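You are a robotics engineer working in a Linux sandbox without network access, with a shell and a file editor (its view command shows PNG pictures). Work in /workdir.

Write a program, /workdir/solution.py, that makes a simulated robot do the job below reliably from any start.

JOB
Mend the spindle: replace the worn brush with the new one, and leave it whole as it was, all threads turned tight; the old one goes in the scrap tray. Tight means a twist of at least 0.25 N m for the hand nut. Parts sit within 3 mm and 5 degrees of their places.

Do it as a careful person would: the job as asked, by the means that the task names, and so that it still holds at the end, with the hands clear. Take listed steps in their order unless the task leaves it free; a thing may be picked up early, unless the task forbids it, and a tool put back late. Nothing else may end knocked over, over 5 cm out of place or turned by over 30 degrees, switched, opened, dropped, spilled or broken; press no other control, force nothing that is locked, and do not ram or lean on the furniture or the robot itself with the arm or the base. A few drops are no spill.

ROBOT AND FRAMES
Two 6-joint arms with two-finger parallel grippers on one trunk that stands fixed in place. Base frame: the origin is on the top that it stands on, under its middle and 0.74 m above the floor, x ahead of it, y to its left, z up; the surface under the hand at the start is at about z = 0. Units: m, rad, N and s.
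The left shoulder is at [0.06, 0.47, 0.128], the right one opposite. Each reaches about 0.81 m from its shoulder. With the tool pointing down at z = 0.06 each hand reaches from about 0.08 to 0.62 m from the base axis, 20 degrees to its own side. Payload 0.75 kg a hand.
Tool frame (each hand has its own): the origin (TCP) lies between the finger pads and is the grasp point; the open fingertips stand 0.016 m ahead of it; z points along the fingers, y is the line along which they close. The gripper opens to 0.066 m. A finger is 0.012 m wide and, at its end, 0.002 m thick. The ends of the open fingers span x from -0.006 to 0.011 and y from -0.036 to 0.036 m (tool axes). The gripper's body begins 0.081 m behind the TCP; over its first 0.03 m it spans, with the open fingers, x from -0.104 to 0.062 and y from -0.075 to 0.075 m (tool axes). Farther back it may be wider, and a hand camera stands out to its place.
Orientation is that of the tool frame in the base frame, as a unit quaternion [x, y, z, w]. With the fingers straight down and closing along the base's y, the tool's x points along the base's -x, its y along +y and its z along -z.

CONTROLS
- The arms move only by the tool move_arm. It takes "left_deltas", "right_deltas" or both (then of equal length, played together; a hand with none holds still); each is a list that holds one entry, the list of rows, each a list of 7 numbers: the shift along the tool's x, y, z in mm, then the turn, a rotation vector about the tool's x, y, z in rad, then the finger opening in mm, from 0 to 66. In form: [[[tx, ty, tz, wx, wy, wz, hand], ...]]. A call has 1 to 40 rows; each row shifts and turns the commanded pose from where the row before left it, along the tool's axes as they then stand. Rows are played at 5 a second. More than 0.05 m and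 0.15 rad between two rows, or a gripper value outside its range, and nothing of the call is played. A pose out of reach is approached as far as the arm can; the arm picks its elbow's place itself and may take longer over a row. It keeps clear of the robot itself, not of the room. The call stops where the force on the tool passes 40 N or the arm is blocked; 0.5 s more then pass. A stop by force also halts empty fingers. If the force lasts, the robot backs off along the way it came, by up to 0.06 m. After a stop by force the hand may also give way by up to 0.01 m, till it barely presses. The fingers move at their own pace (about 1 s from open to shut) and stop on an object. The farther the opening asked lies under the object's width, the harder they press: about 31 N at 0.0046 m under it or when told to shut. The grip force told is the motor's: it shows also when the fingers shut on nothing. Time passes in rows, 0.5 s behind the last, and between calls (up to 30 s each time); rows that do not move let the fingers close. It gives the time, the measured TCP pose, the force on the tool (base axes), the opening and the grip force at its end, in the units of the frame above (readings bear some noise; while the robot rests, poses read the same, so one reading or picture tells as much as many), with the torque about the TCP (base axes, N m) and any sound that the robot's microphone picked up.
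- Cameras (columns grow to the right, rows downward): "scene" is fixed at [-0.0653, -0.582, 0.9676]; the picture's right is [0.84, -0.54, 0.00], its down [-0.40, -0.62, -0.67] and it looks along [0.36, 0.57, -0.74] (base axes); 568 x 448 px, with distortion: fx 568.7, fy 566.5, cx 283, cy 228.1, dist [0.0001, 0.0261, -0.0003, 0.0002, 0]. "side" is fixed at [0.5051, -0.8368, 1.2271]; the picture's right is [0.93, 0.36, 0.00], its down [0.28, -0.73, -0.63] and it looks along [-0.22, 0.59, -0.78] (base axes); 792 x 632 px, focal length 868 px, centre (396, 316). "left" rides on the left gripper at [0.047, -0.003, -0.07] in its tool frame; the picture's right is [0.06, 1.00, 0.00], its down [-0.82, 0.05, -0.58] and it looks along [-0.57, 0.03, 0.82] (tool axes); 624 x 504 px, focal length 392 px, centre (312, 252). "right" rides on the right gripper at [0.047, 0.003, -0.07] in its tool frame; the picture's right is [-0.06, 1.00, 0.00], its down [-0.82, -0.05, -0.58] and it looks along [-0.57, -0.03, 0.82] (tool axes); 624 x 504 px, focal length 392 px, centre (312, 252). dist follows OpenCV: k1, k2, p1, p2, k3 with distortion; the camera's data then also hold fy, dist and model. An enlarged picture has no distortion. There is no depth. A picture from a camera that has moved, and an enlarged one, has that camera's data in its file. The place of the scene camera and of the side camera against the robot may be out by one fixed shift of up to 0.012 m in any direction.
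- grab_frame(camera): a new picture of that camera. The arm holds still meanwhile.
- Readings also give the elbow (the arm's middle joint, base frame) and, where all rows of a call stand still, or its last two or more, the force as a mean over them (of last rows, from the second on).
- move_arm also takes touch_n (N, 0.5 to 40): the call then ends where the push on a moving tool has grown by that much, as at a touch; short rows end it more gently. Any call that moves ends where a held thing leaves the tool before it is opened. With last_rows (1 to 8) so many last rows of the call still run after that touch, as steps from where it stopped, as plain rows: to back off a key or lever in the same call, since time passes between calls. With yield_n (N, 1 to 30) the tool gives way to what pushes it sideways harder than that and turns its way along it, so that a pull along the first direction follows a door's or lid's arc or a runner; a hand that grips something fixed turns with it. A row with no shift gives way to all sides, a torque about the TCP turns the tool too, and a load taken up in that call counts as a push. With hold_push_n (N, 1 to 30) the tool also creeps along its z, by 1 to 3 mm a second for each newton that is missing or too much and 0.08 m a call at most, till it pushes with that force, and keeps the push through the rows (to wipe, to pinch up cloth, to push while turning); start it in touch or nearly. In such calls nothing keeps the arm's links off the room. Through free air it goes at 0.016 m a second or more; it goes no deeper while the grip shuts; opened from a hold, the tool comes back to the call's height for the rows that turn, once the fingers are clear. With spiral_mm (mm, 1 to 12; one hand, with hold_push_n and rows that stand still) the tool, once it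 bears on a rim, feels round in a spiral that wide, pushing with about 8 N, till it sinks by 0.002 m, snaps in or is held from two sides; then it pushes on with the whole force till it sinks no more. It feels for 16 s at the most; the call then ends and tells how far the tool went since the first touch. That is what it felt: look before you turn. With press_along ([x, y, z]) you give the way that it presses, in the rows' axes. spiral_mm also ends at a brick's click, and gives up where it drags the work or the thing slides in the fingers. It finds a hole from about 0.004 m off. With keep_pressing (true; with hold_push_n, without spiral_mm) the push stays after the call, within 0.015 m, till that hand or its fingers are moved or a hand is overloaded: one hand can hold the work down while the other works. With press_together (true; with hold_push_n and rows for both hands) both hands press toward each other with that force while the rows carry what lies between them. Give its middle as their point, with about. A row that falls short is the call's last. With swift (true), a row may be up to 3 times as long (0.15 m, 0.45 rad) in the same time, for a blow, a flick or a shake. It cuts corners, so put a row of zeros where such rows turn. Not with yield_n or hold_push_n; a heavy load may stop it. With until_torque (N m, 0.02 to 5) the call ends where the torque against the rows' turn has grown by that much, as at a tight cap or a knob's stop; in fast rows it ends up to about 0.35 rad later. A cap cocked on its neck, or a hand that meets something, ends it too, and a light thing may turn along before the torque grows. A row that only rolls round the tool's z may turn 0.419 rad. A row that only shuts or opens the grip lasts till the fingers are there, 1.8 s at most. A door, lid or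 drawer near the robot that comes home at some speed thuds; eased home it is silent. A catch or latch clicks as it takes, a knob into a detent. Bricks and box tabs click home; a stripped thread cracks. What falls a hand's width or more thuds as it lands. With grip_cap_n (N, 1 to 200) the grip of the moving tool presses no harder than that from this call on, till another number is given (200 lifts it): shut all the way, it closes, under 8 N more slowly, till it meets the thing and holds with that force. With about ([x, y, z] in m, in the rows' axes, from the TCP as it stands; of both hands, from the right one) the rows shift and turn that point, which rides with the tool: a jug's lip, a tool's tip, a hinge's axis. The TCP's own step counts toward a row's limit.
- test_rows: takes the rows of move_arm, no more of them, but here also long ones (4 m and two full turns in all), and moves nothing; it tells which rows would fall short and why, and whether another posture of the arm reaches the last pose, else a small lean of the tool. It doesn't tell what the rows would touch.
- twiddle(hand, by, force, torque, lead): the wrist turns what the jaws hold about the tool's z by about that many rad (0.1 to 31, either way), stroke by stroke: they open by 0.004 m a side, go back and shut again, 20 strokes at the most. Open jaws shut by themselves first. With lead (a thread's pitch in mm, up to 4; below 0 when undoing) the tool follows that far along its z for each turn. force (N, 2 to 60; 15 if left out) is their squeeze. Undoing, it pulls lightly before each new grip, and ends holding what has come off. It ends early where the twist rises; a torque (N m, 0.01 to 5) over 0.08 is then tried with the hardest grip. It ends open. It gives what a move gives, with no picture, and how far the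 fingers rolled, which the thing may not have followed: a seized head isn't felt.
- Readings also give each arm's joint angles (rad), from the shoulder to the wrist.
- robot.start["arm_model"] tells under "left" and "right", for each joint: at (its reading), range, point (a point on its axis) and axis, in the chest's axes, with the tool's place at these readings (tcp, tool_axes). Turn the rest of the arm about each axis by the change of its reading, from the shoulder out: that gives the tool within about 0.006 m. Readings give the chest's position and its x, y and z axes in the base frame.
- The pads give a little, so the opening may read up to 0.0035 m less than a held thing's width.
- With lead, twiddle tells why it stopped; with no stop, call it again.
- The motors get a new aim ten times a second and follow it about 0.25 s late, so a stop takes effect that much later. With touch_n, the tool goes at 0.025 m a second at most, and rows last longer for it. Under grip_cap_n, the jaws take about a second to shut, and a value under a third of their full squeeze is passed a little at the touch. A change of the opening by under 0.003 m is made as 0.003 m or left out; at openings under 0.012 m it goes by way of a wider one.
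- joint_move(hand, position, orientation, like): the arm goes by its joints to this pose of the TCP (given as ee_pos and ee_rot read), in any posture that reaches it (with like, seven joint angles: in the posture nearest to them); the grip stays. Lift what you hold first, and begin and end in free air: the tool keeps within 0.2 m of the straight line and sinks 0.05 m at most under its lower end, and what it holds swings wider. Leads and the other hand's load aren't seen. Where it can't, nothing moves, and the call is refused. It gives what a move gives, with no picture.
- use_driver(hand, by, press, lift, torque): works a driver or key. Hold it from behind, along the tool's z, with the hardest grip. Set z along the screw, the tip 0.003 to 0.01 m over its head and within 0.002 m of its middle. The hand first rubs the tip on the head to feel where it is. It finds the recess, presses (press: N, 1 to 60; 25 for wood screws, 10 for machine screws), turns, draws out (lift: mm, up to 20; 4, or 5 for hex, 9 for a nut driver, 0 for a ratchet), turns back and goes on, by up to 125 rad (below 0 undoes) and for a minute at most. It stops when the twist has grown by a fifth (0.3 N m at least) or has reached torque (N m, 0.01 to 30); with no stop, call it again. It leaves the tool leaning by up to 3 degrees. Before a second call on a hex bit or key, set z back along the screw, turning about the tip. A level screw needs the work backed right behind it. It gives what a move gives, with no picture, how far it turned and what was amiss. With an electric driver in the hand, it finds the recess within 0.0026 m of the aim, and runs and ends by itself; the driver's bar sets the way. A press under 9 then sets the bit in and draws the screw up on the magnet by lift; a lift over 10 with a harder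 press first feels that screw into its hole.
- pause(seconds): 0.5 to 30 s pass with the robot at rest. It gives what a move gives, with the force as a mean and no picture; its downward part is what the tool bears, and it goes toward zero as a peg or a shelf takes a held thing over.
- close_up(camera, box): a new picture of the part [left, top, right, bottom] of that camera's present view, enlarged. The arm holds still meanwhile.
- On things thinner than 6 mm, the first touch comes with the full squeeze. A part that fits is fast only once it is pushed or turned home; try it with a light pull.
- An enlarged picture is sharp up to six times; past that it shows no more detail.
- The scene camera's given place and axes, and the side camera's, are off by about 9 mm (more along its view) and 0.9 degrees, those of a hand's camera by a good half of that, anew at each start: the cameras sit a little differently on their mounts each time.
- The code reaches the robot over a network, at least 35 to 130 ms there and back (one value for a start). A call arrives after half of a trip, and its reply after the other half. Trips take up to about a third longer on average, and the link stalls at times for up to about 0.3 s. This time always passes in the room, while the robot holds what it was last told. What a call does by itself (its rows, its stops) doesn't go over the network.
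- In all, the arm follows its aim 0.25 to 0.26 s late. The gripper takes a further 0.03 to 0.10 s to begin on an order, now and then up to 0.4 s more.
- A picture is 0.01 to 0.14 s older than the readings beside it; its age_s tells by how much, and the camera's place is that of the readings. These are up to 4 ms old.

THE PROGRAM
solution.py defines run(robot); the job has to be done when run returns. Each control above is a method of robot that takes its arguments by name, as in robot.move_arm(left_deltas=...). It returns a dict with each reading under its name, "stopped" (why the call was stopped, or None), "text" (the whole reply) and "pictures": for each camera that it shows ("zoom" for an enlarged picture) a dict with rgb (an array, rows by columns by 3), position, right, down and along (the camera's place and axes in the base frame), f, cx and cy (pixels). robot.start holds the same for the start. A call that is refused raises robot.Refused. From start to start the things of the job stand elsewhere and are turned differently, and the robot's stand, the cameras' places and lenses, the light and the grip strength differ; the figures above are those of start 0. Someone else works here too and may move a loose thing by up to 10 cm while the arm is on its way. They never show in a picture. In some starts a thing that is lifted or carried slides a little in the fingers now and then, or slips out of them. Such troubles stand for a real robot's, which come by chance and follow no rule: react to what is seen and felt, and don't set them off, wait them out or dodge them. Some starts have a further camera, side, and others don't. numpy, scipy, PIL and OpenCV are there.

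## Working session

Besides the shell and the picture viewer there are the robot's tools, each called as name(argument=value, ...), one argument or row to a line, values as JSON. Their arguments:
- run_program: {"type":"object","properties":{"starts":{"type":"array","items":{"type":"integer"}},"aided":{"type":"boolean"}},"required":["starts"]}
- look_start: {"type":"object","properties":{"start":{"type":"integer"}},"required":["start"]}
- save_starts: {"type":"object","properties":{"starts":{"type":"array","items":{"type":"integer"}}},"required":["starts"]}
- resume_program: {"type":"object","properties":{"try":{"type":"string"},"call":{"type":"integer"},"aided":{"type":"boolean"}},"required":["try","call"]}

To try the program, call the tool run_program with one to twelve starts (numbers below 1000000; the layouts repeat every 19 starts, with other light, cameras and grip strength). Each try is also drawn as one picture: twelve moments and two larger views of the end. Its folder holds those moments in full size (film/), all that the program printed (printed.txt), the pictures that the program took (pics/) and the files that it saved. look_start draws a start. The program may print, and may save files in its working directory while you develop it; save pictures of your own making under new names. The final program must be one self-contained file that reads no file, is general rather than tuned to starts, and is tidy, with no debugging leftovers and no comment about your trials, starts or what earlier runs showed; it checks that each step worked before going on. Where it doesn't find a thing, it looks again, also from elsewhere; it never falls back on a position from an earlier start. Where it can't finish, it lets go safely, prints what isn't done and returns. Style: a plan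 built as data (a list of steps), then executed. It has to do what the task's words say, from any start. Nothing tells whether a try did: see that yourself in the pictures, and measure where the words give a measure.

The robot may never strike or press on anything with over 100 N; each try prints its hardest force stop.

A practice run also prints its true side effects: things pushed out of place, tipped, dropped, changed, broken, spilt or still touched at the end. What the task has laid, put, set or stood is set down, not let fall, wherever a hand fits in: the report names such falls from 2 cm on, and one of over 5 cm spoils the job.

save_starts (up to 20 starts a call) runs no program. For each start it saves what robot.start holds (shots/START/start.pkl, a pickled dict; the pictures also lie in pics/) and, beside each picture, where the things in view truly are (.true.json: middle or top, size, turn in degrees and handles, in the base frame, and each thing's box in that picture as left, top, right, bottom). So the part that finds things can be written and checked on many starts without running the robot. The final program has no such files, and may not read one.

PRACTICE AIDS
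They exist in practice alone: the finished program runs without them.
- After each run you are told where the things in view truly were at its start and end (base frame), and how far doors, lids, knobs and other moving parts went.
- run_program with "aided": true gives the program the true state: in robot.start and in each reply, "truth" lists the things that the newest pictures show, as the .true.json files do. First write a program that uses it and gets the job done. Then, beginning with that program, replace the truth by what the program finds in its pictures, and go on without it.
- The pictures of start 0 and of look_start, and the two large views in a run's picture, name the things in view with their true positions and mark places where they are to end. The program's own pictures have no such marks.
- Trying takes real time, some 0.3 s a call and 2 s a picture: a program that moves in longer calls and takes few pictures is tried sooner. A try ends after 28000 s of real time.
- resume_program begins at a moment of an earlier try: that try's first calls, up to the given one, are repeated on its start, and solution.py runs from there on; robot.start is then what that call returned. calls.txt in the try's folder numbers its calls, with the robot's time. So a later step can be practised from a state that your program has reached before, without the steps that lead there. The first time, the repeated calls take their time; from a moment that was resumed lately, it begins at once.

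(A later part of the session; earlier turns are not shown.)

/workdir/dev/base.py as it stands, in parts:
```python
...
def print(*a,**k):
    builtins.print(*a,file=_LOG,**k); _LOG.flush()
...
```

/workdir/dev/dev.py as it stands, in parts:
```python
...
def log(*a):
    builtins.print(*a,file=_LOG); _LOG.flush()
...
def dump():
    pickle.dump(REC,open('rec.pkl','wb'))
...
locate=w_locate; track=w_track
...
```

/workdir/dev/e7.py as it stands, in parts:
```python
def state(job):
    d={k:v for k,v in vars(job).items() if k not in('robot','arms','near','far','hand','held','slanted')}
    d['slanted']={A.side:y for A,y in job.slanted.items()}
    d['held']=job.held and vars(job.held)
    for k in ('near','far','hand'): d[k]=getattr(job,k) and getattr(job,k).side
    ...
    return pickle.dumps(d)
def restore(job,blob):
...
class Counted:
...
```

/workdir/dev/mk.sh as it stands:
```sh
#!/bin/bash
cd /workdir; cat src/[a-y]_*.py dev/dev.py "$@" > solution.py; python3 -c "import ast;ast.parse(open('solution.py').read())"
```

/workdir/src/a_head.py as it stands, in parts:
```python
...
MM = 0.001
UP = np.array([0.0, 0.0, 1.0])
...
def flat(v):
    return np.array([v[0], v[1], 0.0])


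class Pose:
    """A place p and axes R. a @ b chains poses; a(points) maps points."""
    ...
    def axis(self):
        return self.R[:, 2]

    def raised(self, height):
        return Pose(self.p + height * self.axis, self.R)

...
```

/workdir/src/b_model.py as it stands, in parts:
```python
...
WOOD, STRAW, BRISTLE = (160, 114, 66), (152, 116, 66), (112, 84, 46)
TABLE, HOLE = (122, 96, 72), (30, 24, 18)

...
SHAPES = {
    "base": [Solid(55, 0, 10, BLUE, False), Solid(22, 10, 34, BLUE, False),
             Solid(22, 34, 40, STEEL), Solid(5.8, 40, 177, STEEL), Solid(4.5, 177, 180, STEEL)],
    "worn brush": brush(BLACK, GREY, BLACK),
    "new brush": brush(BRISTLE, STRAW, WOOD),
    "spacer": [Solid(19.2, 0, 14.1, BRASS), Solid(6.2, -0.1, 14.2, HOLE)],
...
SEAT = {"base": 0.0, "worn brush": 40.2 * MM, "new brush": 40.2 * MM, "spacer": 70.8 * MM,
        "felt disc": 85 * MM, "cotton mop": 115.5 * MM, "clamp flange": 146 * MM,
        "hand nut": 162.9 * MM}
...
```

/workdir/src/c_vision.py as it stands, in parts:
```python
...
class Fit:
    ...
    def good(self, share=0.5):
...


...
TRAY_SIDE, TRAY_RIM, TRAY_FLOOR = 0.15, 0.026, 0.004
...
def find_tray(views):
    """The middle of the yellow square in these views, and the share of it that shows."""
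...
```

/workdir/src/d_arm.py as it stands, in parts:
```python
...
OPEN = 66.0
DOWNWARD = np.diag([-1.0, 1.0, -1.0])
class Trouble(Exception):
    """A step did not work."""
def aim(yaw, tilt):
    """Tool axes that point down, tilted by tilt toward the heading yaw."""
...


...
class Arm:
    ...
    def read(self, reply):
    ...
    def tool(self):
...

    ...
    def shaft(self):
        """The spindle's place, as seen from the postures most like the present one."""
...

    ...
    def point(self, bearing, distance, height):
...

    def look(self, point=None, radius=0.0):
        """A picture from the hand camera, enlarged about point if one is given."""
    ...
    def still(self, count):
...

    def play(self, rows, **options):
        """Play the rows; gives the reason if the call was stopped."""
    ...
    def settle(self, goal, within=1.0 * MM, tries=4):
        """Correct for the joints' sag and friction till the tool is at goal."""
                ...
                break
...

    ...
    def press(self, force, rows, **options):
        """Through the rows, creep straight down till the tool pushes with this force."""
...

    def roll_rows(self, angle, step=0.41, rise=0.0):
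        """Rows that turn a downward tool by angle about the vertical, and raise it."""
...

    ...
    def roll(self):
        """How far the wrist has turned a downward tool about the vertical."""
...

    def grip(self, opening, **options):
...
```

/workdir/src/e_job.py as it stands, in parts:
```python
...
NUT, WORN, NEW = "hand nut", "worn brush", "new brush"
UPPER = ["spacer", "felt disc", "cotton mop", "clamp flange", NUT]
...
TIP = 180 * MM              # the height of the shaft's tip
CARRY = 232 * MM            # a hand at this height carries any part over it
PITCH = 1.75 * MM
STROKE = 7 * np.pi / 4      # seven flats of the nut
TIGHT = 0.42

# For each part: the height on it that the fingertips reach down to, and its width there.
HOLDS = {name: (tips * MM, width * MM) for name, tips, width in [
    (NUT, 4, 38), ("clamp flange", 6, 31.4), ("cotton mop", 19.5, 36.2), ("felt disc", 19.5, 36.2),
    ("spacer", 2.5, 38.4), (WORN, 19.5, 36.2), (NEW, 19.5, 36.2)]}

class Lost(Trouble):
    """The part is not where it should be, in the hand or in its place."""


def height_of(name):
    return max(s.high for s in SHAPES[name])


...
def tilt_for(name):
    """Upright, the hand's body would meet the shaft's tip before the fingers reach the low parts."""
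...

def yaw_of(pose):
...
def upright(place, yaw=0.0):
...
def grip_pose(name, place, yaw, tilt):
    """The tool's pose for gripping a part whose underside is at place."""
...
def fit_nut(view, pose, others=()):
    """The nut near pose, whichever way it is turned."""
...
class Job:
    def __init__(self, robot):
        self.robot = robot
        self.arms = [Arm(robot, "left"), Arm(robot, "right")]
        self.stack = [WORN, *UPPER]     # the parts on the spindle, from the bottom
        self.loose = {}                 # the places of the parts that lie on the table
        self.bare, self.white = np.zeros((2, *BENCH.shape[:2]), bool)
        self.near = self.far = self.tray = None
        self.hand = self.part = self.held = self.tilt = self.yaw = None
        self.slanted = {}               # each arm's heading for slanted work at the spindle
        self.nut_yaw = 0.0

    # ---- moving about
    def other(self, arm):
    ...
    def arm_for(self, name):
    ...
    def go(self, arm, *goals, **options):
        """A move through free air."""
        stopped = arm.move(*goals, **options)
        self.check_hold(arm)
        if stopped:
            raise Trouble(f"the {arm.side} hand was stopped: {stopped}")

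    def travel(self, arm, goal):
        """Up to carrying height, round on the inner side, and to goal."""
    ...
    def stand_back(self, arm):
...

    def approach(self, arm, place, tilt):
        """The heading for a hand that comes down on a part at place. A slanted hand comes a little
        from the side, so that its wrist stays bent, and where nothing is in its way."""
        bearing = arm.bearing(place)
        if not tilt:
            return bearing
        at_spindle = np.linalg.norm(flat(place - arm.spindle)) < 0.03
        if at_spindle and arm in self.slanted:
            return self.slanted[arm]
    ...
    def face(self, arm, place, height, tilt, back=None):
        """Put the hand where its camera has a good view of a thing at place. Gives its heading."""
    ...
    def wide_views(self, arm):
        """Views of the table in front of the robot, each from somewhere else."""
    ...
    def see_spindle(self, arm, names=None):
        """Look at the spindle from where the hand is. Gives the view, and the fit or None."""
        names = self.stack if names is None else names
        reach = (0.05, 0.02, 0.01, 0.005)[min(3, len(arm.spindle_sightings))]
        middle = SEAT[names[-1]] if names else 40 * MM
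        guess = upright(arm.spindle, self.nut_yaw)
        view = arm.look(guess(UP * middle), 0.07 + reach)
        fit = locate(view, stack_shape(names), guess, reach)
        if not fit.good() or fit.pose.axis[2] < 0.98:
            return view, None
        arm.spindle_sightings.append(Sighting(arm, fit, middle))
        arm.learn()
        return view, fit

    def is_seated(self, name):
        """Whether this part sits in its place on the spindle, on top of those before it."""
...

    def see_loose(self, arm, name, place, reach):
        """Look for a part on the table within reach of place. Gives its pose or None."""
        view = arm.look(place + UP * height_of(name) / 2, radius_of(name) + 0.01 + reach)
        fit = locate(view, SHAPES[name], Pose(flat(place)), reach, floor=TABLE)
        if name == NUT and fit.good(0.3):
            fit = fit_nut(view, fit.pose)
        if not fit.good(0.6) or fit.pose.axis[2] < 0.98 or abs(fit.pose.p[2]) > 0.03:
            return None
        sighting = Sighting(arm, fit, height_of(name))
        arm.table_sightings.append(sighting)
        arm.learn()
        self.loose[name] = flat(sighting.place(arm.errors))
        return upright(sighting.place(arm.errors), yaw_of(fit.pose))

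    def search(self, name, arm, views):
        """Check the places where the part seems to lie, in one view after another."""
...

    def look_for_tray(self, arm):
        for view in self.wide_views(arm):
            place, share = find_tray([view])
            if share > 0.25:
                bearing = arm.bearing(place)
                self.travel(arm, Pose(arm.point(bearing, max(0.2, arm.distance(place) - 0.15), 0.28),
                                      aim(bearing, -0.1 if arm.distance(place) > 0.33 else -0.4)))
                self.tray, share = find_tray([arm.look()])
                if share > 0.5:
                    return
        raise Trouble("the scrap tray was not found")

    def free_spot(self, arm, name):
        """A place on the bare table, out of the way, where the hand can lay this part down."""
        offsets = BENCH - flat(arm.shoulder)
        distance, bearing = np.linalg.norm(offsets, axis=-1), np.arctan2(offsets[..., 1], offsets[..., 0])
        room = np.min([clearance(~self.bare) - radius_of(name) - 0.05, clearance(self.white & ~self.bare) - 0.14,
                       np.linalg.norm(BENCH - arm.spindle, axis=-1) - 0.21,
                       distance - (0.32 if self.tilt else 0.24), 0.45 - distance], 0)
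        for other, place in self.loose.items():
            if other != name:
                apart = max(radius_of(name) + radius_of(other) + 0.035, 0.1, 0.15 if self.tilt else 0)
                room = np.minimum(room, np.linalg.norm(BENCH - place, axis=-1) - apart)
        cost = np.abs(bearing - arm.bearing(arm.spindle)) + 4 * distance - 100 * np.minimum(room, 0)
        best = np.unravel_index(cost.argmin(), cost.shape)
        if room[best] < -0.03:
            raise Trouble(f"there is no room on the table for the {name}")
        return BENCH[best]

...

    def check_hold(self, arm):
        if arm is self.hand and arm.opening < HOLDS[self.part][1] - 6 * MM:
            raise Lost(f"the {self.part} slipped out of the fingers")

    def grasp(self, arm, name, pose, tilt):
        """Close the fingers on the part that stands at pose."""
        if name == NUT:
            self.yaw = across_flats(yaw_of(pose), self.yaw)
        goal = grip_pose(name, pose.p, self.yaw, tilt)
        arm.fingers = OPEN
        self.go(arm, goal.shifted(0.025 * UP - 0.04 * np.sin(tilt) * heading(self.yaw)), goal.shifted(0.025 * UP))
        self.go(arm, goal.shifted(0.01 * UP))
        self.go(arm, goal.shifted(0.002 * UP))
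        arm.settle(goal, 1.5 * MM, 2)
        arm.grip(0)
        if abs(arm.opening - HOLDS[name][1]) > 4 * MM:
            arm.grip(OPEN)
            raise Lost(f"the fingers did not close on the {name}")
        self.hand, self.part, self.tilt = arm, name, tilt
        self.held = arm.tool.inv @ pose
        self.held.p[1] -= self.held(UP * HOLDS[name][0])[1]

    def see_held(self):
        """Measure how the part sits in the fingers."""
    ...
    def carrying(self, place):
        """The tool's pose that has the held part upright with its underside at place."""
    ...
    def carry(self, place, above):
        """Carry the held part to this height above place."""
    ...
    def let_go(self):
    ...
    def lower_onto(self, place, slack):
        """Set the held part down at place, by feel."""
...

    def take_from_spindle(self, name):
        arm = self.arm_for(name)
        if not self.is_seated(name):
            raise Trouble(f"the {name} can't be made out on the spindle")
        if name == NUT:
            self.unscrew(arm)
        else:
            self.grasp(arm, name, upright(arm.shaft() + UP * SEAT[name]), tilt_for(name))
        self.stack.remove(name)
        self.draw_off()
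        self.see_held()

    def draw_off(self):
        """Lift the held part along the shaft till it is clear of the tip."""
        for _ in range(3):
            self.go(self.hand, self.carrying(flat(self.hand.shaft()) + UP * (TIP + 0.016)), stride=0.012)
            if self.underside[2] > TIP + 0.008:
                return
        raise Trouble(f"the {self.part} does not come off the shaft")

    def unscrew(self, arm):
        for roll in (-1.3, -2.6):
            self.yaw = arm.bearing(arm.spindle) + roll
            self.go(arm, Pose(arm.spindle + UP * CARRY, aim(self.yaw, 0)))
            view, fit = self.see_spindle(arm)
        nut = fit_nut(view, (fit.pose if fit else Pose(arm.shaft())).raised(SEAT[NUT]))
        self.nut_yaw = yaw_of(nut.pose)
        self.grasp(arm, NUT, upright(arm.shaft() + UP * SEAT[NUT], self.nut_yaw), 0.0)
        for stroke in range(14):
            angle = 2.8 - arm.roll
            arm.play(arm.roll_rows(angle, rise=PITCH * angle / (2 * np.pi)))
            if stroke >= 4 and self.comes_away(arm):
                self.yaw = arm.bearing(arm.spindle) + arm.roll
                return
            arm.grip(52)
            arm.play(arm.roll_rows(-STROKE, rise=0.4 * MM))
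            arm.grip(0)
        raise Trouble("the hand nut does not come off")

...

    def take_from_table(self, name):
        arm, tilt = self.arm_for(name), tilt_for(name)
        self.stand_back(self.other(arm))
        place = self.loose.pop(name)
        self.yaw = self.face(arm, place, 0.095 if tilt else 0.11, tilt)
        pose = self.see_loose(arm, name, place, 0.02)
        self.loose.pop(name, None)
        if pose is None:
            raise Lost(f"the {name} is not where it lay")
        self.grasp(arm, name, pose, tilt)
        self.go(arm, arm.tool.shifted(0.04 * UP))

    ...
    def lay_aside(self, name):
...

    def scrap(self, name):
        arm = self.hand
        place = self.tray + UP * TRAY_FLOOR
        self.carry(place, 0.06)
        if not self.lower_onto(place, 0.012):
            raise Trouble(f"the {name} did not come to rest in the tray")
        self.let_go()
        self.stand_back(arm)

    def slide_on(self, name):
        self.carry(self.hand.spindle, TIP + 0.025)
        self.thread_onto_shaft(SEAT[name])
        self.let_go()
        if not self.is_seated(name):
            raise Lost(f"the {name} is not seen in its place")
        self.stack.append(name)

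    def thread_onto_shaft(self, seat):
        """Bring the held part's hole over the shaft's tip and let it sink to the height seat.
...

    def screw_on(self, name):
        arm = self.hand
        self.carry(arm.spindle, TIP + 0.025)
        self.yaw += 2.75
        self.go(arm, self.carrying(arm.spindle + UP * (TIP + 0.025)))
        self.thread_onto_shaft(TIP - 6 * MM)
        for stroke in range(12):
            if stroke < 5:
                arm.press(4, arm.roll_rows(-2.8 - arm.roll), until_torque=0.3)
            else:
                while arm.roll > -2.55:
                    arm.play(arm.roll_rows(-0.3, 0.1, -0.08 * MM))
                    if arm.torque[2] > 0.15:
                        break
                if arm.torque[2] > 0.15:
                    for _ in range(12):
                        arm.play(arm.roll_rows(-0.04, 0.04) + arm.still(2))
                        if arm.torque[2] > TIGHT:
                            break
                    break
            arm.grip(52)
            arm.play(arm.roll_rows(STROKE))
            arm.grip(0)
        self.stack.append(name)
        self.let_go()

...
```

```bash
cd /workdir && sed -n '/== 11/,$p' runs/015_start0/log.txt | grep -v '^ *$' | grep -v -E "grasp|travel|screw_on grip" | sed 's/q=\[[^]]* \([^ ]\+\) *\]/q6=\1/; s/  */ /g; s/\[ /[/g; s/ \]/]/g; s/ sp=.*//' | cut -c1-200
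```

```text
== 11 put on the clamp flange (call 273)
 #0 see_loose share=0.85 n=190 p=[286.1 556.1 -0.] d=[-1.2 -0.6 -0.] lean=[0.21 0.01]
 L take_from_table* t=503 p=[285.9 554.9 39.] F=[1. -1. -4.] Tz=0.00 o=30.7 q6=-0.05 miss [-0.5 -0.8 -1.] 0.3
 #1 see_held share=0.75 n=138 p=[276.9 199. 201.1] d=[1.1 -0.2 -1.7] lean=[0.43 -0.63]
 L thread_onto_shaft*@S t=509 p=[0.7 -0.7 193.7] F=[3. -2. 1.] Tz=-0.01 o=30.7 q6=-0.05 miss [0.7 -0.6 -0.2] 0.2
 L thread_onto_shaft*@S t=510 p=[0.4 -0.4 188.9] F=[2. -2. 1.] Tz=0.00 o=30.7 q6=-0.05 miss [0.3 -0.4 0.9] 0.2
 L thread_onto_shaft settle*@S t=511 p=[0.4 -0.3 183.] F=[2. -4. 2.] Tz=0.04 o=30.7 q6=-0.05 miss [0.3 -0.3 0.1] 0.2
 L bear_down*@S t=515 p=[0. -0.1 156.2] F=[1. -2. 1.] Tz=-0.03 o=30.7 q6=-0.05 
 L bear_down*@S t=516 p=[-0. 0. 145.4] F=[0. -0. 2.] Tz=0.02 o=30.7 q6=-0.05 
 L bear_down*@S t=518 p=[0.3 -0.3 144.9] F=[0. -0. 9.] Tz=-0.03 o=30.7 q6=-0.05 
 L let_go grip@S t=519 p=[0.5 -0.9 167.1] F=[1. -1. 3.] Tz=0.03 o=65.8 q6=-0.05 
 L let_go@S t=520 p=[0.1 -0.5 192.7] F=[0. -1. -3.] Tz=0.01 o=65.8 q6=-0.05 miss [-0.4 0.3 0.6] 0.1
 #2 see_spindle share=0.74 n=344 p=[278.4 196.9 0.] d=[0.6 -0.2 0.] lean=[-0.09 0.12]
 #3 is_seated share=0.83 n=173 p=[278.3 197.1 145.9] d=[0.1 -0.1 -0.1] lean=[0.26 0.05]
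== 12 screw the hand nut tight (call 292)
 #4 see_loose share=1.00 n=159 p=[295.1 409.5 0.2] d=[-0.8 0. 0.2] lean=[0.22 -0.18]
 #5 fit_nut share=1.00 n=159 p=[295.1 409.5 0.2] d=[0. -0. -0.] lean=[0.22 -0.17]
 #6 fit_nut share=0.99 n=158 p=[295.1 409.5 0.2] d=[0. 0. -0.] lean=[0.23 -0.18]
 #7 fit_nut share=0.99 n=158 p=[295.1 409.5 0.2] d=[0. -0. -0.] lean=[0.23 -0.16]
 L take_from_table* t=535 p=[295.7 408.3 41.2] F=[1. -0. -4.] Tz=-0.02 o=37.8 q6=-0.09 miss [0.7 -0.3 1.] 0.3
 L screw_on*@S t=544 p=[0.7 0.6 205.5] F=[-1. 3. -2.] Tz=0.03 o=37.8 q6=2.7 miss [0.8 0.6 0.5] 0.4
 #8 see_held share=0.93 n=104 p=[277.7 197.8 203.8] d=[-0.9 0.1 -1.7] lean=[-0.27 0.07]
 L thread_onto_shaft*@S t=546 p=[-0.1 -0.4 194.8] F=[-0. -0. 1.] Tz=-0.01 o=37.8 q6=2.7 miss [-0.2 -0.3 0.8] 0.4
 L thread_onto_shaft*@S t=546 p=[0.1 -0.6 188.7] F=[0. -0. 2.] Tz=0.01 o=37.8 q6=2.71 miss [0.1 -0.6 0.7] 0.1
 L thread_onto_shaft settle*@S t=548 p=[0.1 -0.4 183.8] F=[1. -0. 3.] Tz=-0.01 o=37.8 q6=2.71 miss [0.1 -0.4 0.8] 0.2
 L bear_down*@S t=549 p=[0.5 0.5 172.5] F=[0. -0. 2.] Tz=-0.02 o=37.8 q6=2.71 
 L bear_down*@S t=551 p=[0.5 0.5 172.5] F=[-1. 1. 9.] Tz=-0.05 o=37.8 q6=2.71 
 L screw_on*@S t=554 p=[0.6 0.3 170.8] F=[-0. 2. 4.] Tz=0.03 o=37.8 q6=-2.79 
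 L screw_on*@S t=558 p=[0.5 0.2 168.7] F=[-1. 1. 0.] Tz=0.02 o=51.8 q6=2.69 
 L screw_on*@S t=563 p=[0.8 0.5 166.8] F=[-1. 3. 10.] Tz=0.03 o=37.8 q6=-2.79 
 L screw_on*@S t=568 p=[-0.2 -0.2 164.] F=[-0. 1. 1.] Tz=-0.03 o=51.8 q6=2.69 
 L screw_on*@S t=572 p=[1.3 0.3 162.5] F=[-1. 1. 8.] Tz=0.04 o=37.9 q6=-2.79 
 L screw_on*@S t=576 p=[0.8 0.1 159.5] F=[1. 0. 0.] Tz=-0.01 o=51.8 q6=2.69 
 L screw_on*@S t=581 p=[1.4 0. 158.] F=[-1. 2. 4.] Tz=0.03 o=38.0 q6=-2.79 
 L screw_on*@S t=585 p=[0.1 0.5 155.5] F=[-1. 2. -0.] Tz=0.00 o=52.0 q6=2.69 
 L screw_on*@S t=590 p=[1.2 -0. 153.3] F=[-1. 2. 12.] Tz=0.06 o=37.2 q6=-2.79 
 L screw_on*@S t=594 p=[0.6 -0.2 149.2] F=[0. 1. 1.] Tz=-0.04 o=52.2 q6=2.69 
 L screw_on*@S t=597 p=[0.4 -0.4 149.1] F=[-0. 2. 1.] Tz=0.06 o=36.1 q6=2.41 
 L screw_on*@S t=598 p=[0.3 -0.4 149.1] F=[-3. 3. 0.] Tz=0.06 o=36.0 q6=2.11 
 L screw_on*@S t=599 p=[0.1 -0.4 149.] F=[-4. 4. -0.] Tz=0.06 o=36.0 q6=1.81 
 L screw_on*@S t=600 p=[-0. -0.3 148.8] F=[-2. 2. 3.] Tz=0.04 o=36.0 q6=1.51 
 L screw_on*@S t=602 p=[-0.1 -0.3 148.8] F=[-2. 2. 4.] Tz=0.04 o=36.0 q6=1.22 
 L screw_on*@S t=603 p=[-0.2 -0.3 148.7] F=[-3. 4. 0.] Tz=0.02 o=36.0 q6=0.91 
 L screw_on*@S t=604 p=[-0. -0.1 148.6] F=[-2. 2. -0.] Tz=0.05 o=36.0 q6=0.61 
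 L screw_on*@S t=605 p=[-0.1 0.1 148.4] F=[1. -0. 1.] Tz=0.03 o=35.9 q6=0.31 
 L screw_on*@S t=606 p=[-0.1 0.2 148.4] F=[-3. 2. -2.] Tz=0.03 o=35.9 q6=0.01 
 L screw_on*@S t=608 p=[-0.1 0.2 148.3] F=[-1. 1. 1.] Tz=0.05 o=35.9 q6=-0.29 
 L screw_on*@S t=609 p=[-0. 0.3 148.2] F=[-2. 3. 0.] Tz=0.06 o=35.9 q6=-0.59 
 L screw_on*@S t=610 p=[0.1 0.5 148.1] F=[-4. 4. 0.] Tz=0.05 o=35.9 q6=-0.89 
 L screw_on*@S t=611 p=[0.3 0.7 148.] F=[-1. 2. 3.] Tz=0.06 o=35.9 q6=-1.19 
 L screw_on*@S t=612 p=[0.5 0.7 148.] F=[-0. 1. -0.] Tz=0.06 o=35.9 q6=-1.49 
 L screw_on*@S t=613 p=[0.6 0.7 147.9] F=[0. -0. -0.] Tz=0.08 o=35.9 q6=-1.79 
 L screw_on*@S t=614 p=[0.7 0.6 147.8] F=[0. -0. 0.] Tz=0.06 o=35.9 q6=-2.08 
 L screw_on*@S t=616 p=[0.9 0.5 147.7] F=[0. -0. 0.] Tz=0.06 o=35.9 q6=-2.39 
 L screw_on*@S t=617 p=[1.1 0.4 147.6] F=[0. -1. -0.] Tz=0.06 o=35.8 q6=-2.69 
 L screw_on*@S t=621 p=[-0.5 0.8 147.6] F=[-1. 1. -1.] Tz=-0.03 o=51.8 q6=2.79 
 L screw_on*@S t=624 p=[0.3 0.7 147.6] F=[-2. 3. -0.] Tz=0.05 o=36.0 q6=2.5 
 L screw_on*@S t=625 p=[0.4 0.7 147.5] F=[-4. 3. -1.] Tz=0.04 o=36.0 q6=2.2 
 L screw_on*@S t=626 p=[0.5 0.5 147.4] F=[-2. 2. 0.] Tz=0.02 o=36.0 q6=1.9 
 L screw_on*@S t=627 p=[0.6 0.4 147.3] F=[2. 0. 0.] Tz=0.08 o=36.0 q6=1.6 
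 L screw_on*@S t=629 p=[0.7 0.2 147.2] F=[2. -2. -0.] Tz=0.03 o=36.0 q6=1.3 
 L screw_on*@S t=630 p=[0.8 -0. 147.1] F=[1. 0. 0.] Tz=0.05 o=35.9 q6=1. 
 L screw_on*@S t=631 p=[0.7 -0.2 147.] F=[2. -2. -0.] Tz=0.04 o=35.9 q6=0.7 
 L screw_on*@S t=632 p=[0.6 -0.4 147.] F=[2. -2. 0.] Tz=0.06 o=35.9 q6=0.4 
 L screw_on*@S t=633 p=[0.5 -0.3 146.7] F=[2. -2. 0.] Tz=0.02 o=35.9 q6=0.1 
 L screw_on*@S t=634 p=[0.2 -0.5 146.7] F=[-0. 0. 0.] Tz=0.09 o=35.9 q6=-0.19 
 L screw_on*@S t=636 p=[0.1 -0.5 146.6] F=[-2. 1. -1.] Tz=0.06 o=35.9 q6=-0.49 
 L screw_on*@S t=637 p=[-0.1 -0.4 146.5] F=[-2. 2. -0.] Tz=0.06 o=35.9 q6=-0.79 
 L screw_on*@S t=638 p=[-0.2 -0.2 146.4] F=[-2. 3. 1.] Tz=0.04 o=35.8 q6=-1.09 
 L screw_on*@S t=639 p=[-0.3 -0. 146.2] F=[-1. 2. -0.] Tz=0.06 o=35.8 q6=-1.39 
 L screw_on*@S t=640 p=[-0.3 0.3 146.1] F=[-3. 2. -0.] Tz=0.12 o=35.8 q6=-1.68 
 L screw_on*@S t=641 p=[-0.3 0.4 146.] F=[-0. -0. -0.] Tz=0.27 o=35.8 q6=-1.97 
 L screw_on*@S t=642 p=[-0.3 0.4 146.] F=[-1. 1. -0.] Tz=0.30 o=35.8 q6=-2. 
 L screw_on*@S t=644 p=[-0.3 0.5 146.] F=[-1. 0. 1.] Tz=0.36 o=35.8 q6=-2.04 
 L screw_on*@S t=645 p=[-0.3 0.5 146.] F=[-2. 1. 0.] Tz=0.43 o=35.8 q6=-2.07 
 L let_go grip@S t=646 p=[0.6 0.1 167.4] F=[0. -1. 1.] Tz=0.02 o=65.8 q6=-2.12 
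 L let_go@S t=647 p=[0.1 1.1 195.] F=[-0. -0. -2.] Tz=-0.02 o=65.8 q6=-2.12 miss [-0.6 1. 2.6] 0.1
== 13 check the spindle and draw the hands back (call 370)
 #9 see_spindle share=0.86 n=434 p=[278.1 197.6 -0.] d=[0.3 0.5 -0.] lean=[-0.03 -0.18]
== DONE
errors left [-0.01 -0.03 0.13 1.53 -0.21 2.78 -0.05 -0.03 0.06 0. 0.01 0.33 -0.66 2.99 -0.63 1.09 -0.15] [0.28 0.2 0.]
errors right [-0. -0.03 0.03 1.5 -0.81 0.16 -0.03 0.2 -0.14 -0.01 -0.04 -0.02 0.02 2.04 0.39 -0.59 0.01] [0.28 0.2 0.]
```

View /workdir/runs/015_start0/film.png

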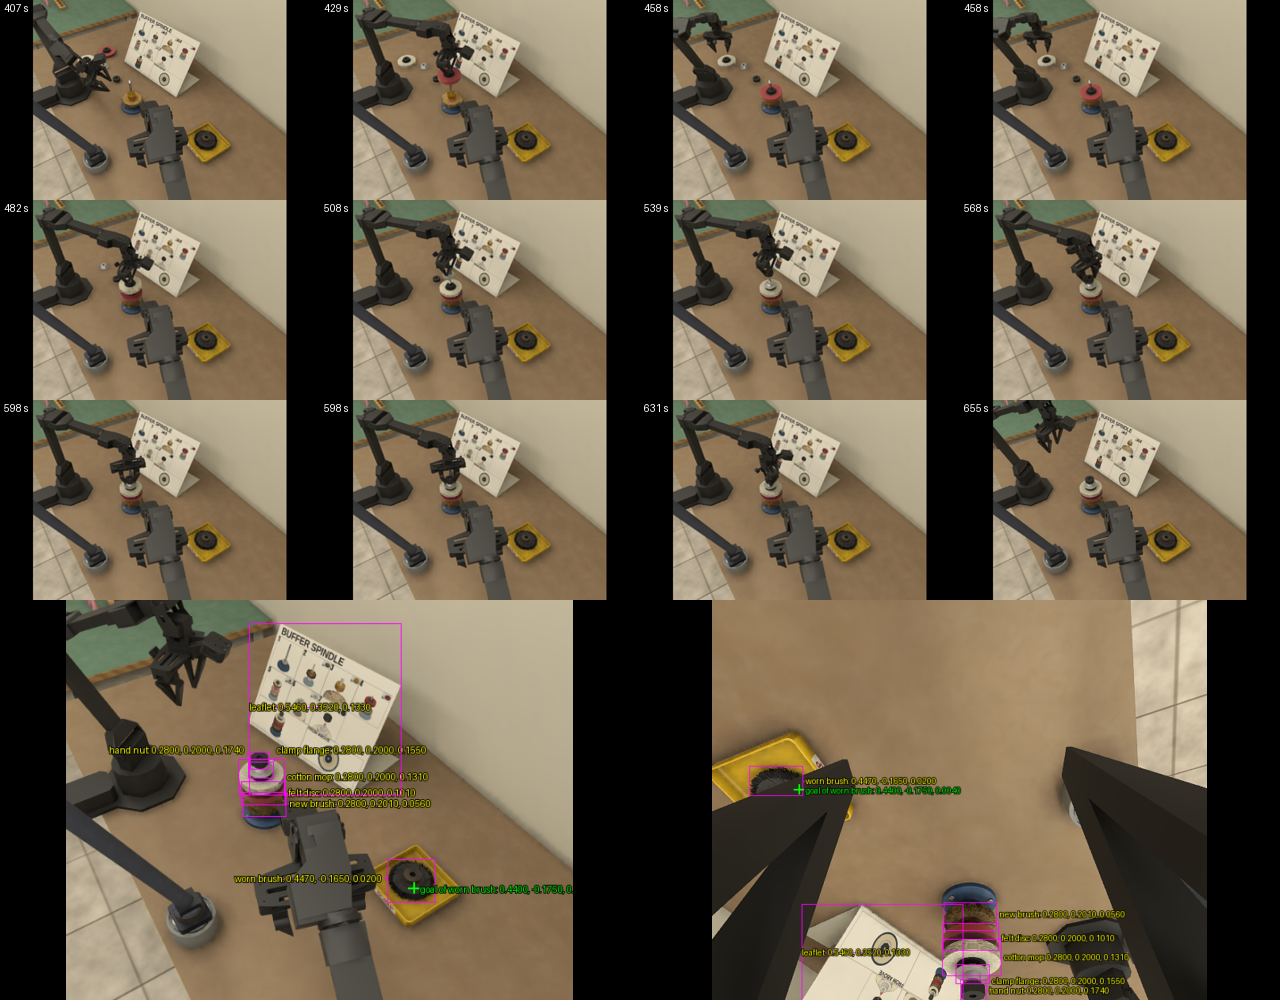

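```bash
cd /workdir && tail -12 runs/015_start0/calls.txt | tr '\n' ';'; cat > solution.py <<'E'
def run(robot):
    def step(a,n=2):
        r=robot.move_arm(left_deltas=[[[0,0,0,0,0,a,0]]+[[0,0,0,0,0,0,0]]*n])
        x=' '.join(l for l in r['text'].split('\n') if not l.startswith(('left','right','chest','clock')))
        print('%.2f:%.2f(%.1f)%s'%(r['left_joint angles'][6],r['left_wrist_torque'][2],r['left_opening']*1000,x[:80]),end=' ')
    for k in range(14): step(-0.04)
    print()
    for k in range(34): step(0.05)
    print()
E
```

```text
362 637.9 s move_arm;363 639.0 s move_arm;364 640.2 s move_arm;365 641.3 s move_arm;366 642.5 s move_arm;367 643.6 s move_arm;368 644.8 s move_arm;369 645.9 s move_arm;370 646.9 s move_arm;371 651.9 s move_arm;372 651.9 s close_up;373 654.9 s move_arm;
```

resume_program(
  try="015_start0",
  call=368,
)

```text
start 0: the program ran to its end; ended at 700 s after 48 calls; force stops 0; side effects: bf nut is still touched; picture: runs/016_start0/film.png
truly, at the start (base frame, m): new brush middle [0.178, -0.146, 0.016], turned 81.0 degrees; felt disc middle [0.28, 0.2, 0.1], turned -90.0 degrees; cotton mop middle [0.28, 0.2, 0.131], turned -90.0 degrees; clamp flange middle [0.28, 0.2, 0.155], turned -90.0 degrees; hand nut middle [0.28, 0.2, 0.174], turned -90.0 degrees; worn brush middle [0.28, 0.2, 0.056], turned -90.0 degrees; scrap tray top [0.44, -0.175, 0.004], turned -90.0 degrees; leaflet middle [0.546, 0.352, 0.133], turned -78.0 degrees
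truly, at the end (base frame, m): new brush middle [0.28, 0.201, 0.056], turned 60.0 degrees; felt disc middle [0.28, 0.2, 0.1], turned -90.0 degrees; cotton mop middle [0.28, 0.2, 0.131], turned -89.0 degrees; clamp flange middle [0.28, 0.2, 0.155], turned -89.0 degrees; hand nut middle [0.28, 0.2, 0.174], turned -74.0 degrees; worn brush middle [0.447, -0.165, 0.02], turned -101.0 degrees; scrap tray top [0.44, -0.175, 0.004], turned -90.0 degrees; leaflet middle [0.546, 0.352, 0.133], turned -78.0 degrees; scrap tray middle [0.44, -0.175, 0.013], turned -90.0 degrees
-2.07:0.11(35.8) -2.07:-0.19(35.8) -2.05:-0.34(35.8) -2.00:-0.21(35.8) -1.95:-0.21(35.8) -1.91:-0.16(35.8) -1.87:-0.16(35.8) -1.82:-0.13(35.8) -1.78:-0.15(35.8) -1.73:-0.08(35.6) -1.70:-0.09(35.6) -1.66:-0.09(35.6) -1.62:-0.08(35.6) -1.58:-0.06(35.6) 
-1.60:0.09(35.6) -1.66:0.06(35.6) -1.70:0.09(35.6) -1.75:0.11(35.6) -1.80:0.14(35.6) -1.84:0.13(35.6) -1.89:0.18(35.6) -1.94:0.25(35.6) -1.98:0.29(35.5) -2.02:0.36(35.5) -2.06:0.43(35.5) -2.10:0.51(35.5) -2.14:0.62(35.5) -2.18:0.75(35.6) -2.21:0.81(35.6) -2.25:0.92(35.6) -2.29:1.04(35.6) -2.33:1.12(35.6) -2.38:1.11(36.0) -2.41:1.30(36.1) -2.49:1.08(36.8) -2.55:1.02(37.3) -2.56:1.36(37.3) -2.63:1.10(37.9) -2.69:1.02(38.2) -2.74:1.08(38.3) -2.79:1.01(38.4) -2.89:0.57(37.1) -2.93:0.71(36.7) -2.96:0.90(36.4) -2.96:0.84(36.4) -2.96:0.82(36.4) -2.97:0.77(36.4) -2.97:0.77(36.4)
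```

```bash
cd /workdir && python3 - <<'E'
p='src/e_job.py'; s=open(p).read()
def sub(a,b,new):
    global s
    i=s.index(a); j=s.index(b,i+1) if b else len(s); s=s[:i]+new+s[j:]
s=s.replace('''STROKE = 7 * np.pi / 4      # seven flats of the nut
TIGHT = 0.42
''','''THREAD = 6.1 * PITCH        # how far the nut travels on its thread
STROKE = 7 * np.pi / 4      # seven flats of the nut
ROLL = 2.8                  # how far the wrist may turn either way
TIGHT = 0.55                # N m as read: well over what is asked, whatever the wrist's friction
''')
s=s.replace("        self.nut_yaw = 0.0\n","        self.nut_yaw = self.nut_rise = 0.0\n")
s=s.replace('''        if not fit.good() or fit.pose.axis[2] < 0.98:
            return view, None''','''        if not fit.good() or fit.pose.axis[2] < 0.98 or np.linalg.norm(fit.pose.p - guess.p) > reach + 0.015:
            return view, None''')
sub('    def check_hold(','    def grasp(','''    def check_hold(self, arm):
        if arm is self.hand and arm.opening < HOLDS[self.part][1] - 6 * MM:
            self.hand = None
            raise Trouble(f"the {self.part} slipped out of the fingers")

''')
sub('class Lost','def height_of','')
s=s.replace('raise Lost(','raise Trouble(')
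sub('    def take_from_spindle(','    def draw_off(','''    def take_from_spindle(self, name):
        arm = self.arm_for(name)
        if name == NUT:
            self.unscrew(arm)
        elif self.is_seated(name):
            self.grasp(arm, name, upright(arm.shaft() + UP * SEAT[name]), tilt_for(name))
        else:
            raise Trouble(f"the {name} can't be made out on the spindle")
        self.stack.remove(name)
        self.draw_off()
        self.see_held()

''')
sub('    def unscrew(','    def take_from_table(','')
sub('    def scrap(','    def slide_on(','''    def scrap(self, name):
        arm = self.hand
        if self.tray is None:
            self.lay_aside(name)
            self.look_for_tray(arm)
            self.take_from_table(name)
        place = self.tray + UP * TRAY_FLOOR
        self.carry(place, 0.06)
        if not self.lower_onto(place, 0.012):
            self.tray = None
            raise Trouble(f"the {name} did not come to rest in the tray")
        self.let_go()
        if not self.is_scrapped(place):
            raise Trouble(f"the {name} is not seen in the tray")

''')
s=s.replace('''    def see_loose(''','''    def is_scrapped(self, place):
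        """Whether the worn brush lies in the tray, near place."""
        arm = self.far
        self.view_tray(arm, place)
        view = arm.look(place, 0.12)
        fit = locate(view, SHAPES[WORN], Pose(place), 0.04, floor=YELLOW)
        return (self.tray is not None and fit.good()
                and np.linalg.norm(fit.pose.p - self.tray - UP * TRAY_FLOOR) < 0.04)

    def see_loose(''')
sub('    def look_for_tray(','    def free_spot(','''    def view_tray(self, arm, place):
        """Measure where the tray stands, from above place."""
        bearing, distance = arm.bearing(place), arm.distance(place)
        back = min(0.1, distance - 0.2)
        self.travel(arm, Pose(arm.point(bearing, distance - back, 0.26), aim(bearing, 3 * back - 0.55)))
        middle, share = find_tray([arm.look()])
        self.tray = middle if share > 0.35 else None

    def look_for_tray(self, arm):
        for view in self.wide_views(arm):
            place, share = find_tray([view])
            if share > 0.25:
                self.view_tray(arm, place)
                if self.tray is not None:
                    return
        raise Trouble("the scrap tray was not found")

    def find_again(self, name):
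        """Look for a part that has got away: on the spindle, then on the table."""
        arm = self.arm_for(name)
        if self.is_seated(name):
            self.stack.append(name)
        elif not self.search(name, arm, self.wide_views(arm)):
            raise Trouble(f"the {name} was not found")

''')
sub('    def screw_on(',None,'''    # ---- the nut

    def grasp_nut(self, arm, roll):
        """Grip the nut on its thread, with the wrist turned to about this roll."""
        self.stand_back(self.other(arm))
        self.face(arm, arm.spindle, CARRY, 0.0)
        for share in (0.5, 1):
            self.yaw = arm.bearing(arm.spindle) + share * roll
            self.go(arm, Pose(arm.spindle + UP * CARRY, aim(self.yaw, 0)))
            view, fit = self.see_spindle(arm)
        nut = fit_nut(view, (fit.pose if fit else Pose(arm.shaft())).raised(SEAT[NUT] + self.nut_rise))
        if not nut.good():
            raise Trouble("the hand nut can't be made out on the spindle")
        self.nut_yaw = yaw_of(nut.pose)
        self.grasp(arm, NUT, upright(arm.shaft() + UP * (SEAT[NUT] + self.nut_rise), self.nut_yaw), 0.0)

    def turn_nut(self, arm, angle, step=0.41, push=None, **options):
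        """Turn the held nut, following its thread. Gives the reason if the turn was stopped."""
        before = arm.roll
        rows = arm.roll_rows(angle, step, PITCH * angle / (2 * np.pi))
        stopped = arm.press(push, rows, **options) if push else arm.play(rows, **options)
        self.nut_rise = np.clip(self.nut_rise + PITCH * (arm.roll - before) / (2 * np.pi), 0, THREAD)
        self.nut_yaw += arm.roll - before
        self.yaw = arm.bearing(arm.spindle) + arm.roll
        return stopped

    def regrip(self, arm, roll):
        """Let go of the nut, turn back by whole flats to near this roll, and grip it again."""
        angle = np.trunc((roll - arm.roll) / (np.pi / 4)) * np.pi / 4
        pose = arm.tool
        arm.grip(52)
        arm.play(arm.roll_rows(angle))
        place = arm.shaft() + UP * (SEAT[NUT] + self.nut_rise)
        self.yaw = yaw_of(Pose(R=pose.R @ DOWNWARD)) + angle
        arm.settle(grip_pose(NUT, place, self.yaw, 0.0), 1.2 * MM, 2)
        self.close_on(arm, NUT, upright(place, self.nut_yaw), 0.0)

    def comes_away(self, arm):
        """Pull lightly on the held nut; it stays where it was if the thread holds it."""
        start = arm.tool.p[2]
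        for pulls in (1, 2):
            arm.play([[0, 0, -5, 0, 0, 0, 0]] * 2)
            if arm.tool.p[2] - start < (2.5 * MM, 9 * MM)[pulls - 1]:
                arm.play([[0, 0, 4.5 * pulls, 0, 0, 0, 0]] * 2)
                return False
        return True

    def unscrew(self, arm):
        self.grasp_nut(arm, -ROLL + 0.2)
        for _ in range(14):
            self.turn_nut(arm, ROLL - arm.roll)
            if self.nut_rise > 0.75 * THREAD and self.comes_away(arm):
                return
            self.regrip(arm, -ROLL)
        raise Trouble("the hand nut does not come off")

    def start_on_thread(self, name):
        arm = self.hand
        self.carry(arm.spindle, TIP + 0.025)
        self.yaw += ROLL
        self.go(arm, self.carrying(arm.spindle + UP * (TIP + 0.025)))
        self.thread_onto_shaft(SEAT[NUT] + THREAD)
        self.nut_rise = THREAD
        self.turn_nut(arm, -ROLL - arm.roll, push=4, until_torque=0.3)
        if self.comes_away(arm):
            raise Trouble("the thread did not catch")
        self.stack.append(name)

    def tighten(self):
        arm = self.near
        if self.hand is None:
            self.grasp_nut(arm, ROLL - 0.2)
        for _ in range(14):
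            if arm.roll < 0.6 - ROLL:
                self.regrip(arm, ROLL)
            near_seat = self.nut_rise < 1.5 * PITCH
            if self.turn_nut(arm, -ROLL - arm.roll, 0.15 if near_seat else 0.41, until_torque=0.2):
                while arm.roll > -ROLL:
                    arm.play(arm.roll_rows(-0.04) + arm.still(2))
                    if arm.torque[2] > TIGHT:
                        self.nut_rise = 0.0
                        self.let_go()
                        return
        raise Trouble("the hand nut does not get tight")

    # ---- whole steps

    def bring(self, name, put):
        """Take the part from wherever it is, and put it where it has to go."""
        if self.hand is None:
            if name not in self.stack and name not in self.loose:
                self.find_again(name)
                if name in self.stack and put is Job.slide_on:
                    return
            (self.take_from_spindle if name in self.stack else self.take_from_table)(name)
        put(self, name)

    def finish(self):
        seated = self.is_seated(NUT)
        for arm in self.arms:
            self.stand_back(arm)
        if not seated:
            raise Trouble("the hand nut is not seen in its place")

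    def regain(self):
        """After a trouble: lift the hands clear, keeping what they carry."""
        if self.part in self.stack:
            self.hand = None
        for arm in self.arms:
            if arm is not self.hand and arm.fingers != OPEN:
                arm.grip(OPEN)
            if arm is self.hand and np.linalg.norm(flat(self.underside - arm.spindle)) < 0.01:
                self.draw_off()
            elif arm.tool.p[2] < CARRY - 0.01:
                self.go(arm, Pose(flat(arm.tool.p) + UP * CARRY, arm.tool.R))

    def give_up(self):
        """Set down what is held, and draw the hands back."""
        self.regain()
        if self.hand:
            self.lay_aside(self.part)
        for arm in self.arms:
            self.stand_back(arm)


PLAN = [
    ("find the things", Job.survey),
    *[(f"take off the {name}", Job.bring, name, Job.lay_aside) for name in reversed(UPPER)],
    ("put the worn brush in the scrap tray", Job.bring, WORN, Job.scrap),
    *[(f"put on the {name}", Job.bring, name, Job.slide_on) for name in [NEW, *UPPER[:-1]]],
    ("start the hand nut on its thread", Job.bring, NUT, Job.start_on_thread),
    ("turn the hand nut tight", Job.tighten),
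    ("check the spindle and draw the hands back", Job.finish),
]
ATTEMPTS = 4


def attempt(job, what, step, *arguments):
    """Carry out one step, anew if it goes wrong. Tells whether it worked."""
    for count in range(ATTEMPTS):
        try:
            if count:
                job.regain()
            step(job, *arguments)
            return True
        except (Trouble, job.robot.Refused) as trouble:
            print(f"Trying to {what}: {trouble}.")
    return False


def run(robot):
    job = Job(robot)
    for done, step in enumerate(PLAN):
        if not attempt(job, *step):
            attempt(job, "let go safely", Job.give_up)
            print("Not done: " + "; ".join(what for what, *_ in PLAN[done:]) + ".")
            return
    print("The spindle is mended.")
''')
s=s.replace('''        arm.settle(goal, 1.5 * MM, 2)
        arm.grip(0)''','''        arm.settle(goal, 1.5 * MM, 2)
        self.close_on(arm, name, pose, tilt)

    def close_on(self, arm, name, pose, tilt):
        arm.grip(0)''')
s=s.replace('''    def approach(self, arm''','''    def approach(self, arm''')
open(p,'w').write(s)
p='src/b_model.py'; s=open(p).read()
s=s.replace("TABLE, HOLE = (122, 96, 72), (30, 24, 18)","TABLE, YELLOW, HOLE = (122, 96, 72), (165, 125, 20), (30, 24, 18)")
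open(p,'w').write(s)

p='dev/e7.py'; s=open(p).read()
s=s[:s.index('def run(robot)')]+'''_attempt=attempt; _run=run; STATES={}
def attempt(job,what,step,*args):
    k=[w for w,*_ in ALL].index(what) if what in [w for w,*_ in ALL] else 'x'
    log(f'== {k} {what} (call {job.robot.n})'); STATES[k]=(job.robot.n,state(job))
    return _attempt(job,what,step,*args)
ALL=list(PLAN)
def print(*a):
    log('!!',*a,f'(call {JOB[0].robot.n})'); builtins.print(str(a[0])[:150],f'@{JOB[0].robot.n}')
_regain=Job.regain
def w_regain(self):
    STATES['r%d'%self.robot.n]=(self.robot.n,state(self)); _regain(self)
Job.regain=w_regain
_init=Job.__init__
def w_init(job,robot):
    if robot.start['clock']>1:
        src,first,*key=open('/workdir/tmp/resume.txt').read().split(); first=int(first); old=pickle.load(open(f'/workdir/runs/{src}/states.pkl','rb'))
        now=robot.start; robot.start=old['start']; _init(job,robot); n,blob=old[key[0] if key else first]; restore(job,blob); robot.n=n
        for A in job.arms: A.read(now)
        PLAN[:]=PLAN[first:]; JOB[0]=job
        if key: job.regain()
    else: _init(job,robot)
    JOB[0]=job; STATES['start']=dict(robot.start)
Job.__init__=w_init
def run(robot):
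    try: _run(Counted(robot))
    except Exception as e:
        log('== CRASH',traceback.format_exc()[-900:]); builtins.print('CRASH',repr(e))
    finally:
        for A in JOB[0].arms: log('errors',A.side,A.errors,A.spindle)
        dump(); pickle.dump(MOVES,open('moves.pkl','wb')); pickle.dump(STATES,open('states.pkl','wb'))
'''
open(p,'w').write(s)
E
dev/mk.sh dev/e7.py; python3 -m pyflakes solution.py 2>&1 | head
```

```text
python3.13: No module named pyflakes
```

run_program(
  starts=[10,3,15,5],
)

```text
start 10: the program ran to its end; ended at 681 s after 347 calls; force stops 0; side effects: none; picture: runs/017_start10/film.png
truly, at the start (base frame, m): new brush middle [0.215, -0.02, 0.016], turned -83.0 degrees; felt disc middle [0.18, 0.15, 0.1], turned -90.0 degrees; cotton mop middle [0.18, 0.15, 0.131], turned -90.0 degrees; clamp flange middle [0.18, 0.15, 0.155], turned -90.0 degrees; hand nut middle [0.18, 0.15, 0.174], turned -90.0 degrees; worn brush middle [0.18, 0.15, 0.056], turned -90.0 degrees; scrap tray top [0.143, -0.256, 0.004], turned -18.0 degrees; leaflet middle [0.509, 0.25, 0.133], turned -86.0 degrees; scrap tray middle [0.143, -0.256, 0.013], turned -18.0 degrees
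truly, at the end (base frame, m): new brush middle [0.18, 0.151, 0.056], turned -7.0 degrees; felt disc middle [0.18, 0.15, 0.101], turned -88.0 degrees; cotton mop middle [0.18, 0.15, 0.131], turned -91.0 degrees; clamp flange middle [0.18, 0.15, 0.155], turned -90.0 degrees; hand nut middle [0.18, 0.15, 0.174], turned -72.0 degrees; worn brush middle [0.143, -0.255, 0.02], turned -74.0 degrees; scrap tray top [0.143, -0.256, 0.004], turned -18.0 degrees; scrap tray middle [0.143, -0.256, 0.013], turned -18.0 degrees
The spindle is mended. @347

start 3: the program ran to its end; ended at 617 s after 323 calls; force stops 0; side effects: none; picture: runs/017_start3/film.png
truly, at the start (base frame, m): new brush middle [0.285, -0.194, 0.016], turned 135.0 degrees; felt disc middle [0.28, 0.15, 0.1], turned -90.0 degrees; cotton mop middle [0.28, 0.15, 0.131], turned -90.0 degrees; clamp flange middle [0.28, 0.15, 0.155], turned -90.0 degrees; hand nut middle [0.28, 0.15, 0.174], turned -90.0 degrees; worn brush middle [0.28, 0.15, 0.056], turned -90.0 degrees; scrap tray top [0.316, -0.014, 0.004], turned -75.0 degrees; scrap tray middle [0.316, -0.014, 0.013], turned -75.0 degrees; leaflet middle [0.592, 0.16, 0.133], turned -96.0 degrees
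truly, at the end (base frame, m): new brush middle [0.28, 0.151, 0.056], turned 154.0 degrees; felt disc middle [0.28, 0.149, 0.101], turned -90.0 degrees; cotton mop middle [0.28, 0.15, 0.132], turned -89.0 degrees; clamp flange middle [0.281, 0.15, 0.156], turned -81.0 degrees; hand nut middle [0.18, 0.416, 0.011], turned 177.0 degrees; worn brush middle [0.322, -0.006, 0.02], turned -141.0 degrees; scrap tray top [0.316, -0.014, 0.004], turned -75.0 degrees
Trying to start the hand nut on its thread: the hand nut slipped out of the fingers. @298
Trying to start the hand nut on its thread: the left hand can't reach [0.13 0.28 0.33]. @307
Trying to start the hand nut on its thread: the left hand can't reach [0.13 0.28 0.33]. @315
Trying to start the hand nut on its thread: the left hand can't reach [0.13 0.28 0.33]. @323
Not done: start the hand nut on its thread; turn the hand nut tight; check the spindle and draw the hands back. @323

start 15: the program ran to its end; ended at 847 s after 420 calls; force stops 0; side effects: none; picture: runs/017_start15/film.png
truly, at the start (base frame, m): new brush middle [0.315, 0.025, 0.016], turned -98.0 degrees; felt disc middle [0.23, 0.1, 0.1], turned -90.0 degrees; cotton mop middle [0.23, 0.1, 0.131], turned -90.0 degrees; clamp flange middle [0.23, 0.1, 0.155], turned -90.0 degrees; hand nut middle [0.23, 0.1, 0.174], turned -90.0 degrees; worn brush middle [0.23, 0.1, 0.056], turned -90.0 degrees; scrap tray top [0.39, -0.275, 0.004], turned -90.0 degrees; leaflet middle [0.492, 0.23, 0.133], turned -88.0 degrees; scrap tray middle [0.39, -0.275, 0.013], turned -90.0 degrees
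truly, at the end (base frame, m): new brush middle [0.23, 0.101, 0.056], turned -72.0 degrees; felt disc middle [0.23, 0.1, 0.101], turned -88.0 degrees; cotton mop middle [0.23, 0.1, 0.131], turned -85.0 degrees; clamp flange middle [0.23, 0.101, 0.155], turned -87.0 degrees; hand nut middle [0.23, 0.1, 0.174], turned -67.0 degrees; worn brush middle [0.396, -0.275, 0.02], turned -132.0 degrees; scrap tray top [0.39, -0.275, 0.004], turned -90.0 degrees; scrap tray middle [0.39, -0.275, 0.013], turned -90.0 degrees; leaflet middle [0.492, 0.23, 0.133], turned -88.0 degrees
Trying to put on the cotton mop: the fingers did not close on the cotton mop. @271
Trying to put on the cotton mop: the left hand can't reach [0.14 0.34 0.31]. @286
Trying to put on the cotton mop: the cotton mop slipped out of the fingers. @304
The spindle is mended. @420

start 5: the program ran to its end; ended at 787 s after 363 calls; force stops 0; side effects: none; picture: runs/017_start5/film.png
truly, at the start (base frame, m): new brush middle [0.212, 0.074, 0.016], turned -5.0 degrees; felt disc middle [0.28, 0.2, 0.1], turned -90.0 degrees; cotton mop middle [0.28, 0.2, 0.131], turned -90.0 degrees; clamp flange middle [0.28, 0.2, 0.155], turned -90.0 degrees; hand nut middle [0.28, 0.2, 0.174], turned -90.0 degrees; worn brush middle [0.28, 0.2, 0.056], turned -90.0 degrees; scrap tray top [0.254, -0.217, 0.004], turned -52.0 degrees; leaflet middle [0.586, 0.333, 0.133], turned -108.0 degrees; scrap tray middle [0.254, -0.217, 0.013], turned -52.0 degrees
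truly, at the end (base frame, m): new brush middle [0.28, 0.2, 0.056], turned -34.0 degrees; felt disc middle [0.28, 0.2, 0.101], turned -89.0 degrees; cotton mop middle [0.28, 0.2, 0.131], turned -88.0 degrees; clamp flange middle [0.28, 0.2, 0.155], turned -88.0 degrees; hand nut middle [0.28, 0.2, 0.174], turned -56.0 degrees; worn brush middle [0.257, -0.214, 0.02], turned -84.0 degrees; scrap tray top [0.254, -0.217, 0.004], turned -52.0 degrees; scrap tray middle [0.254, -0.217, 0.013], turned -52.0 degrees
Trying to put on the new brush: the new brush did not slide home. @196
The spindle is mended. @363
```

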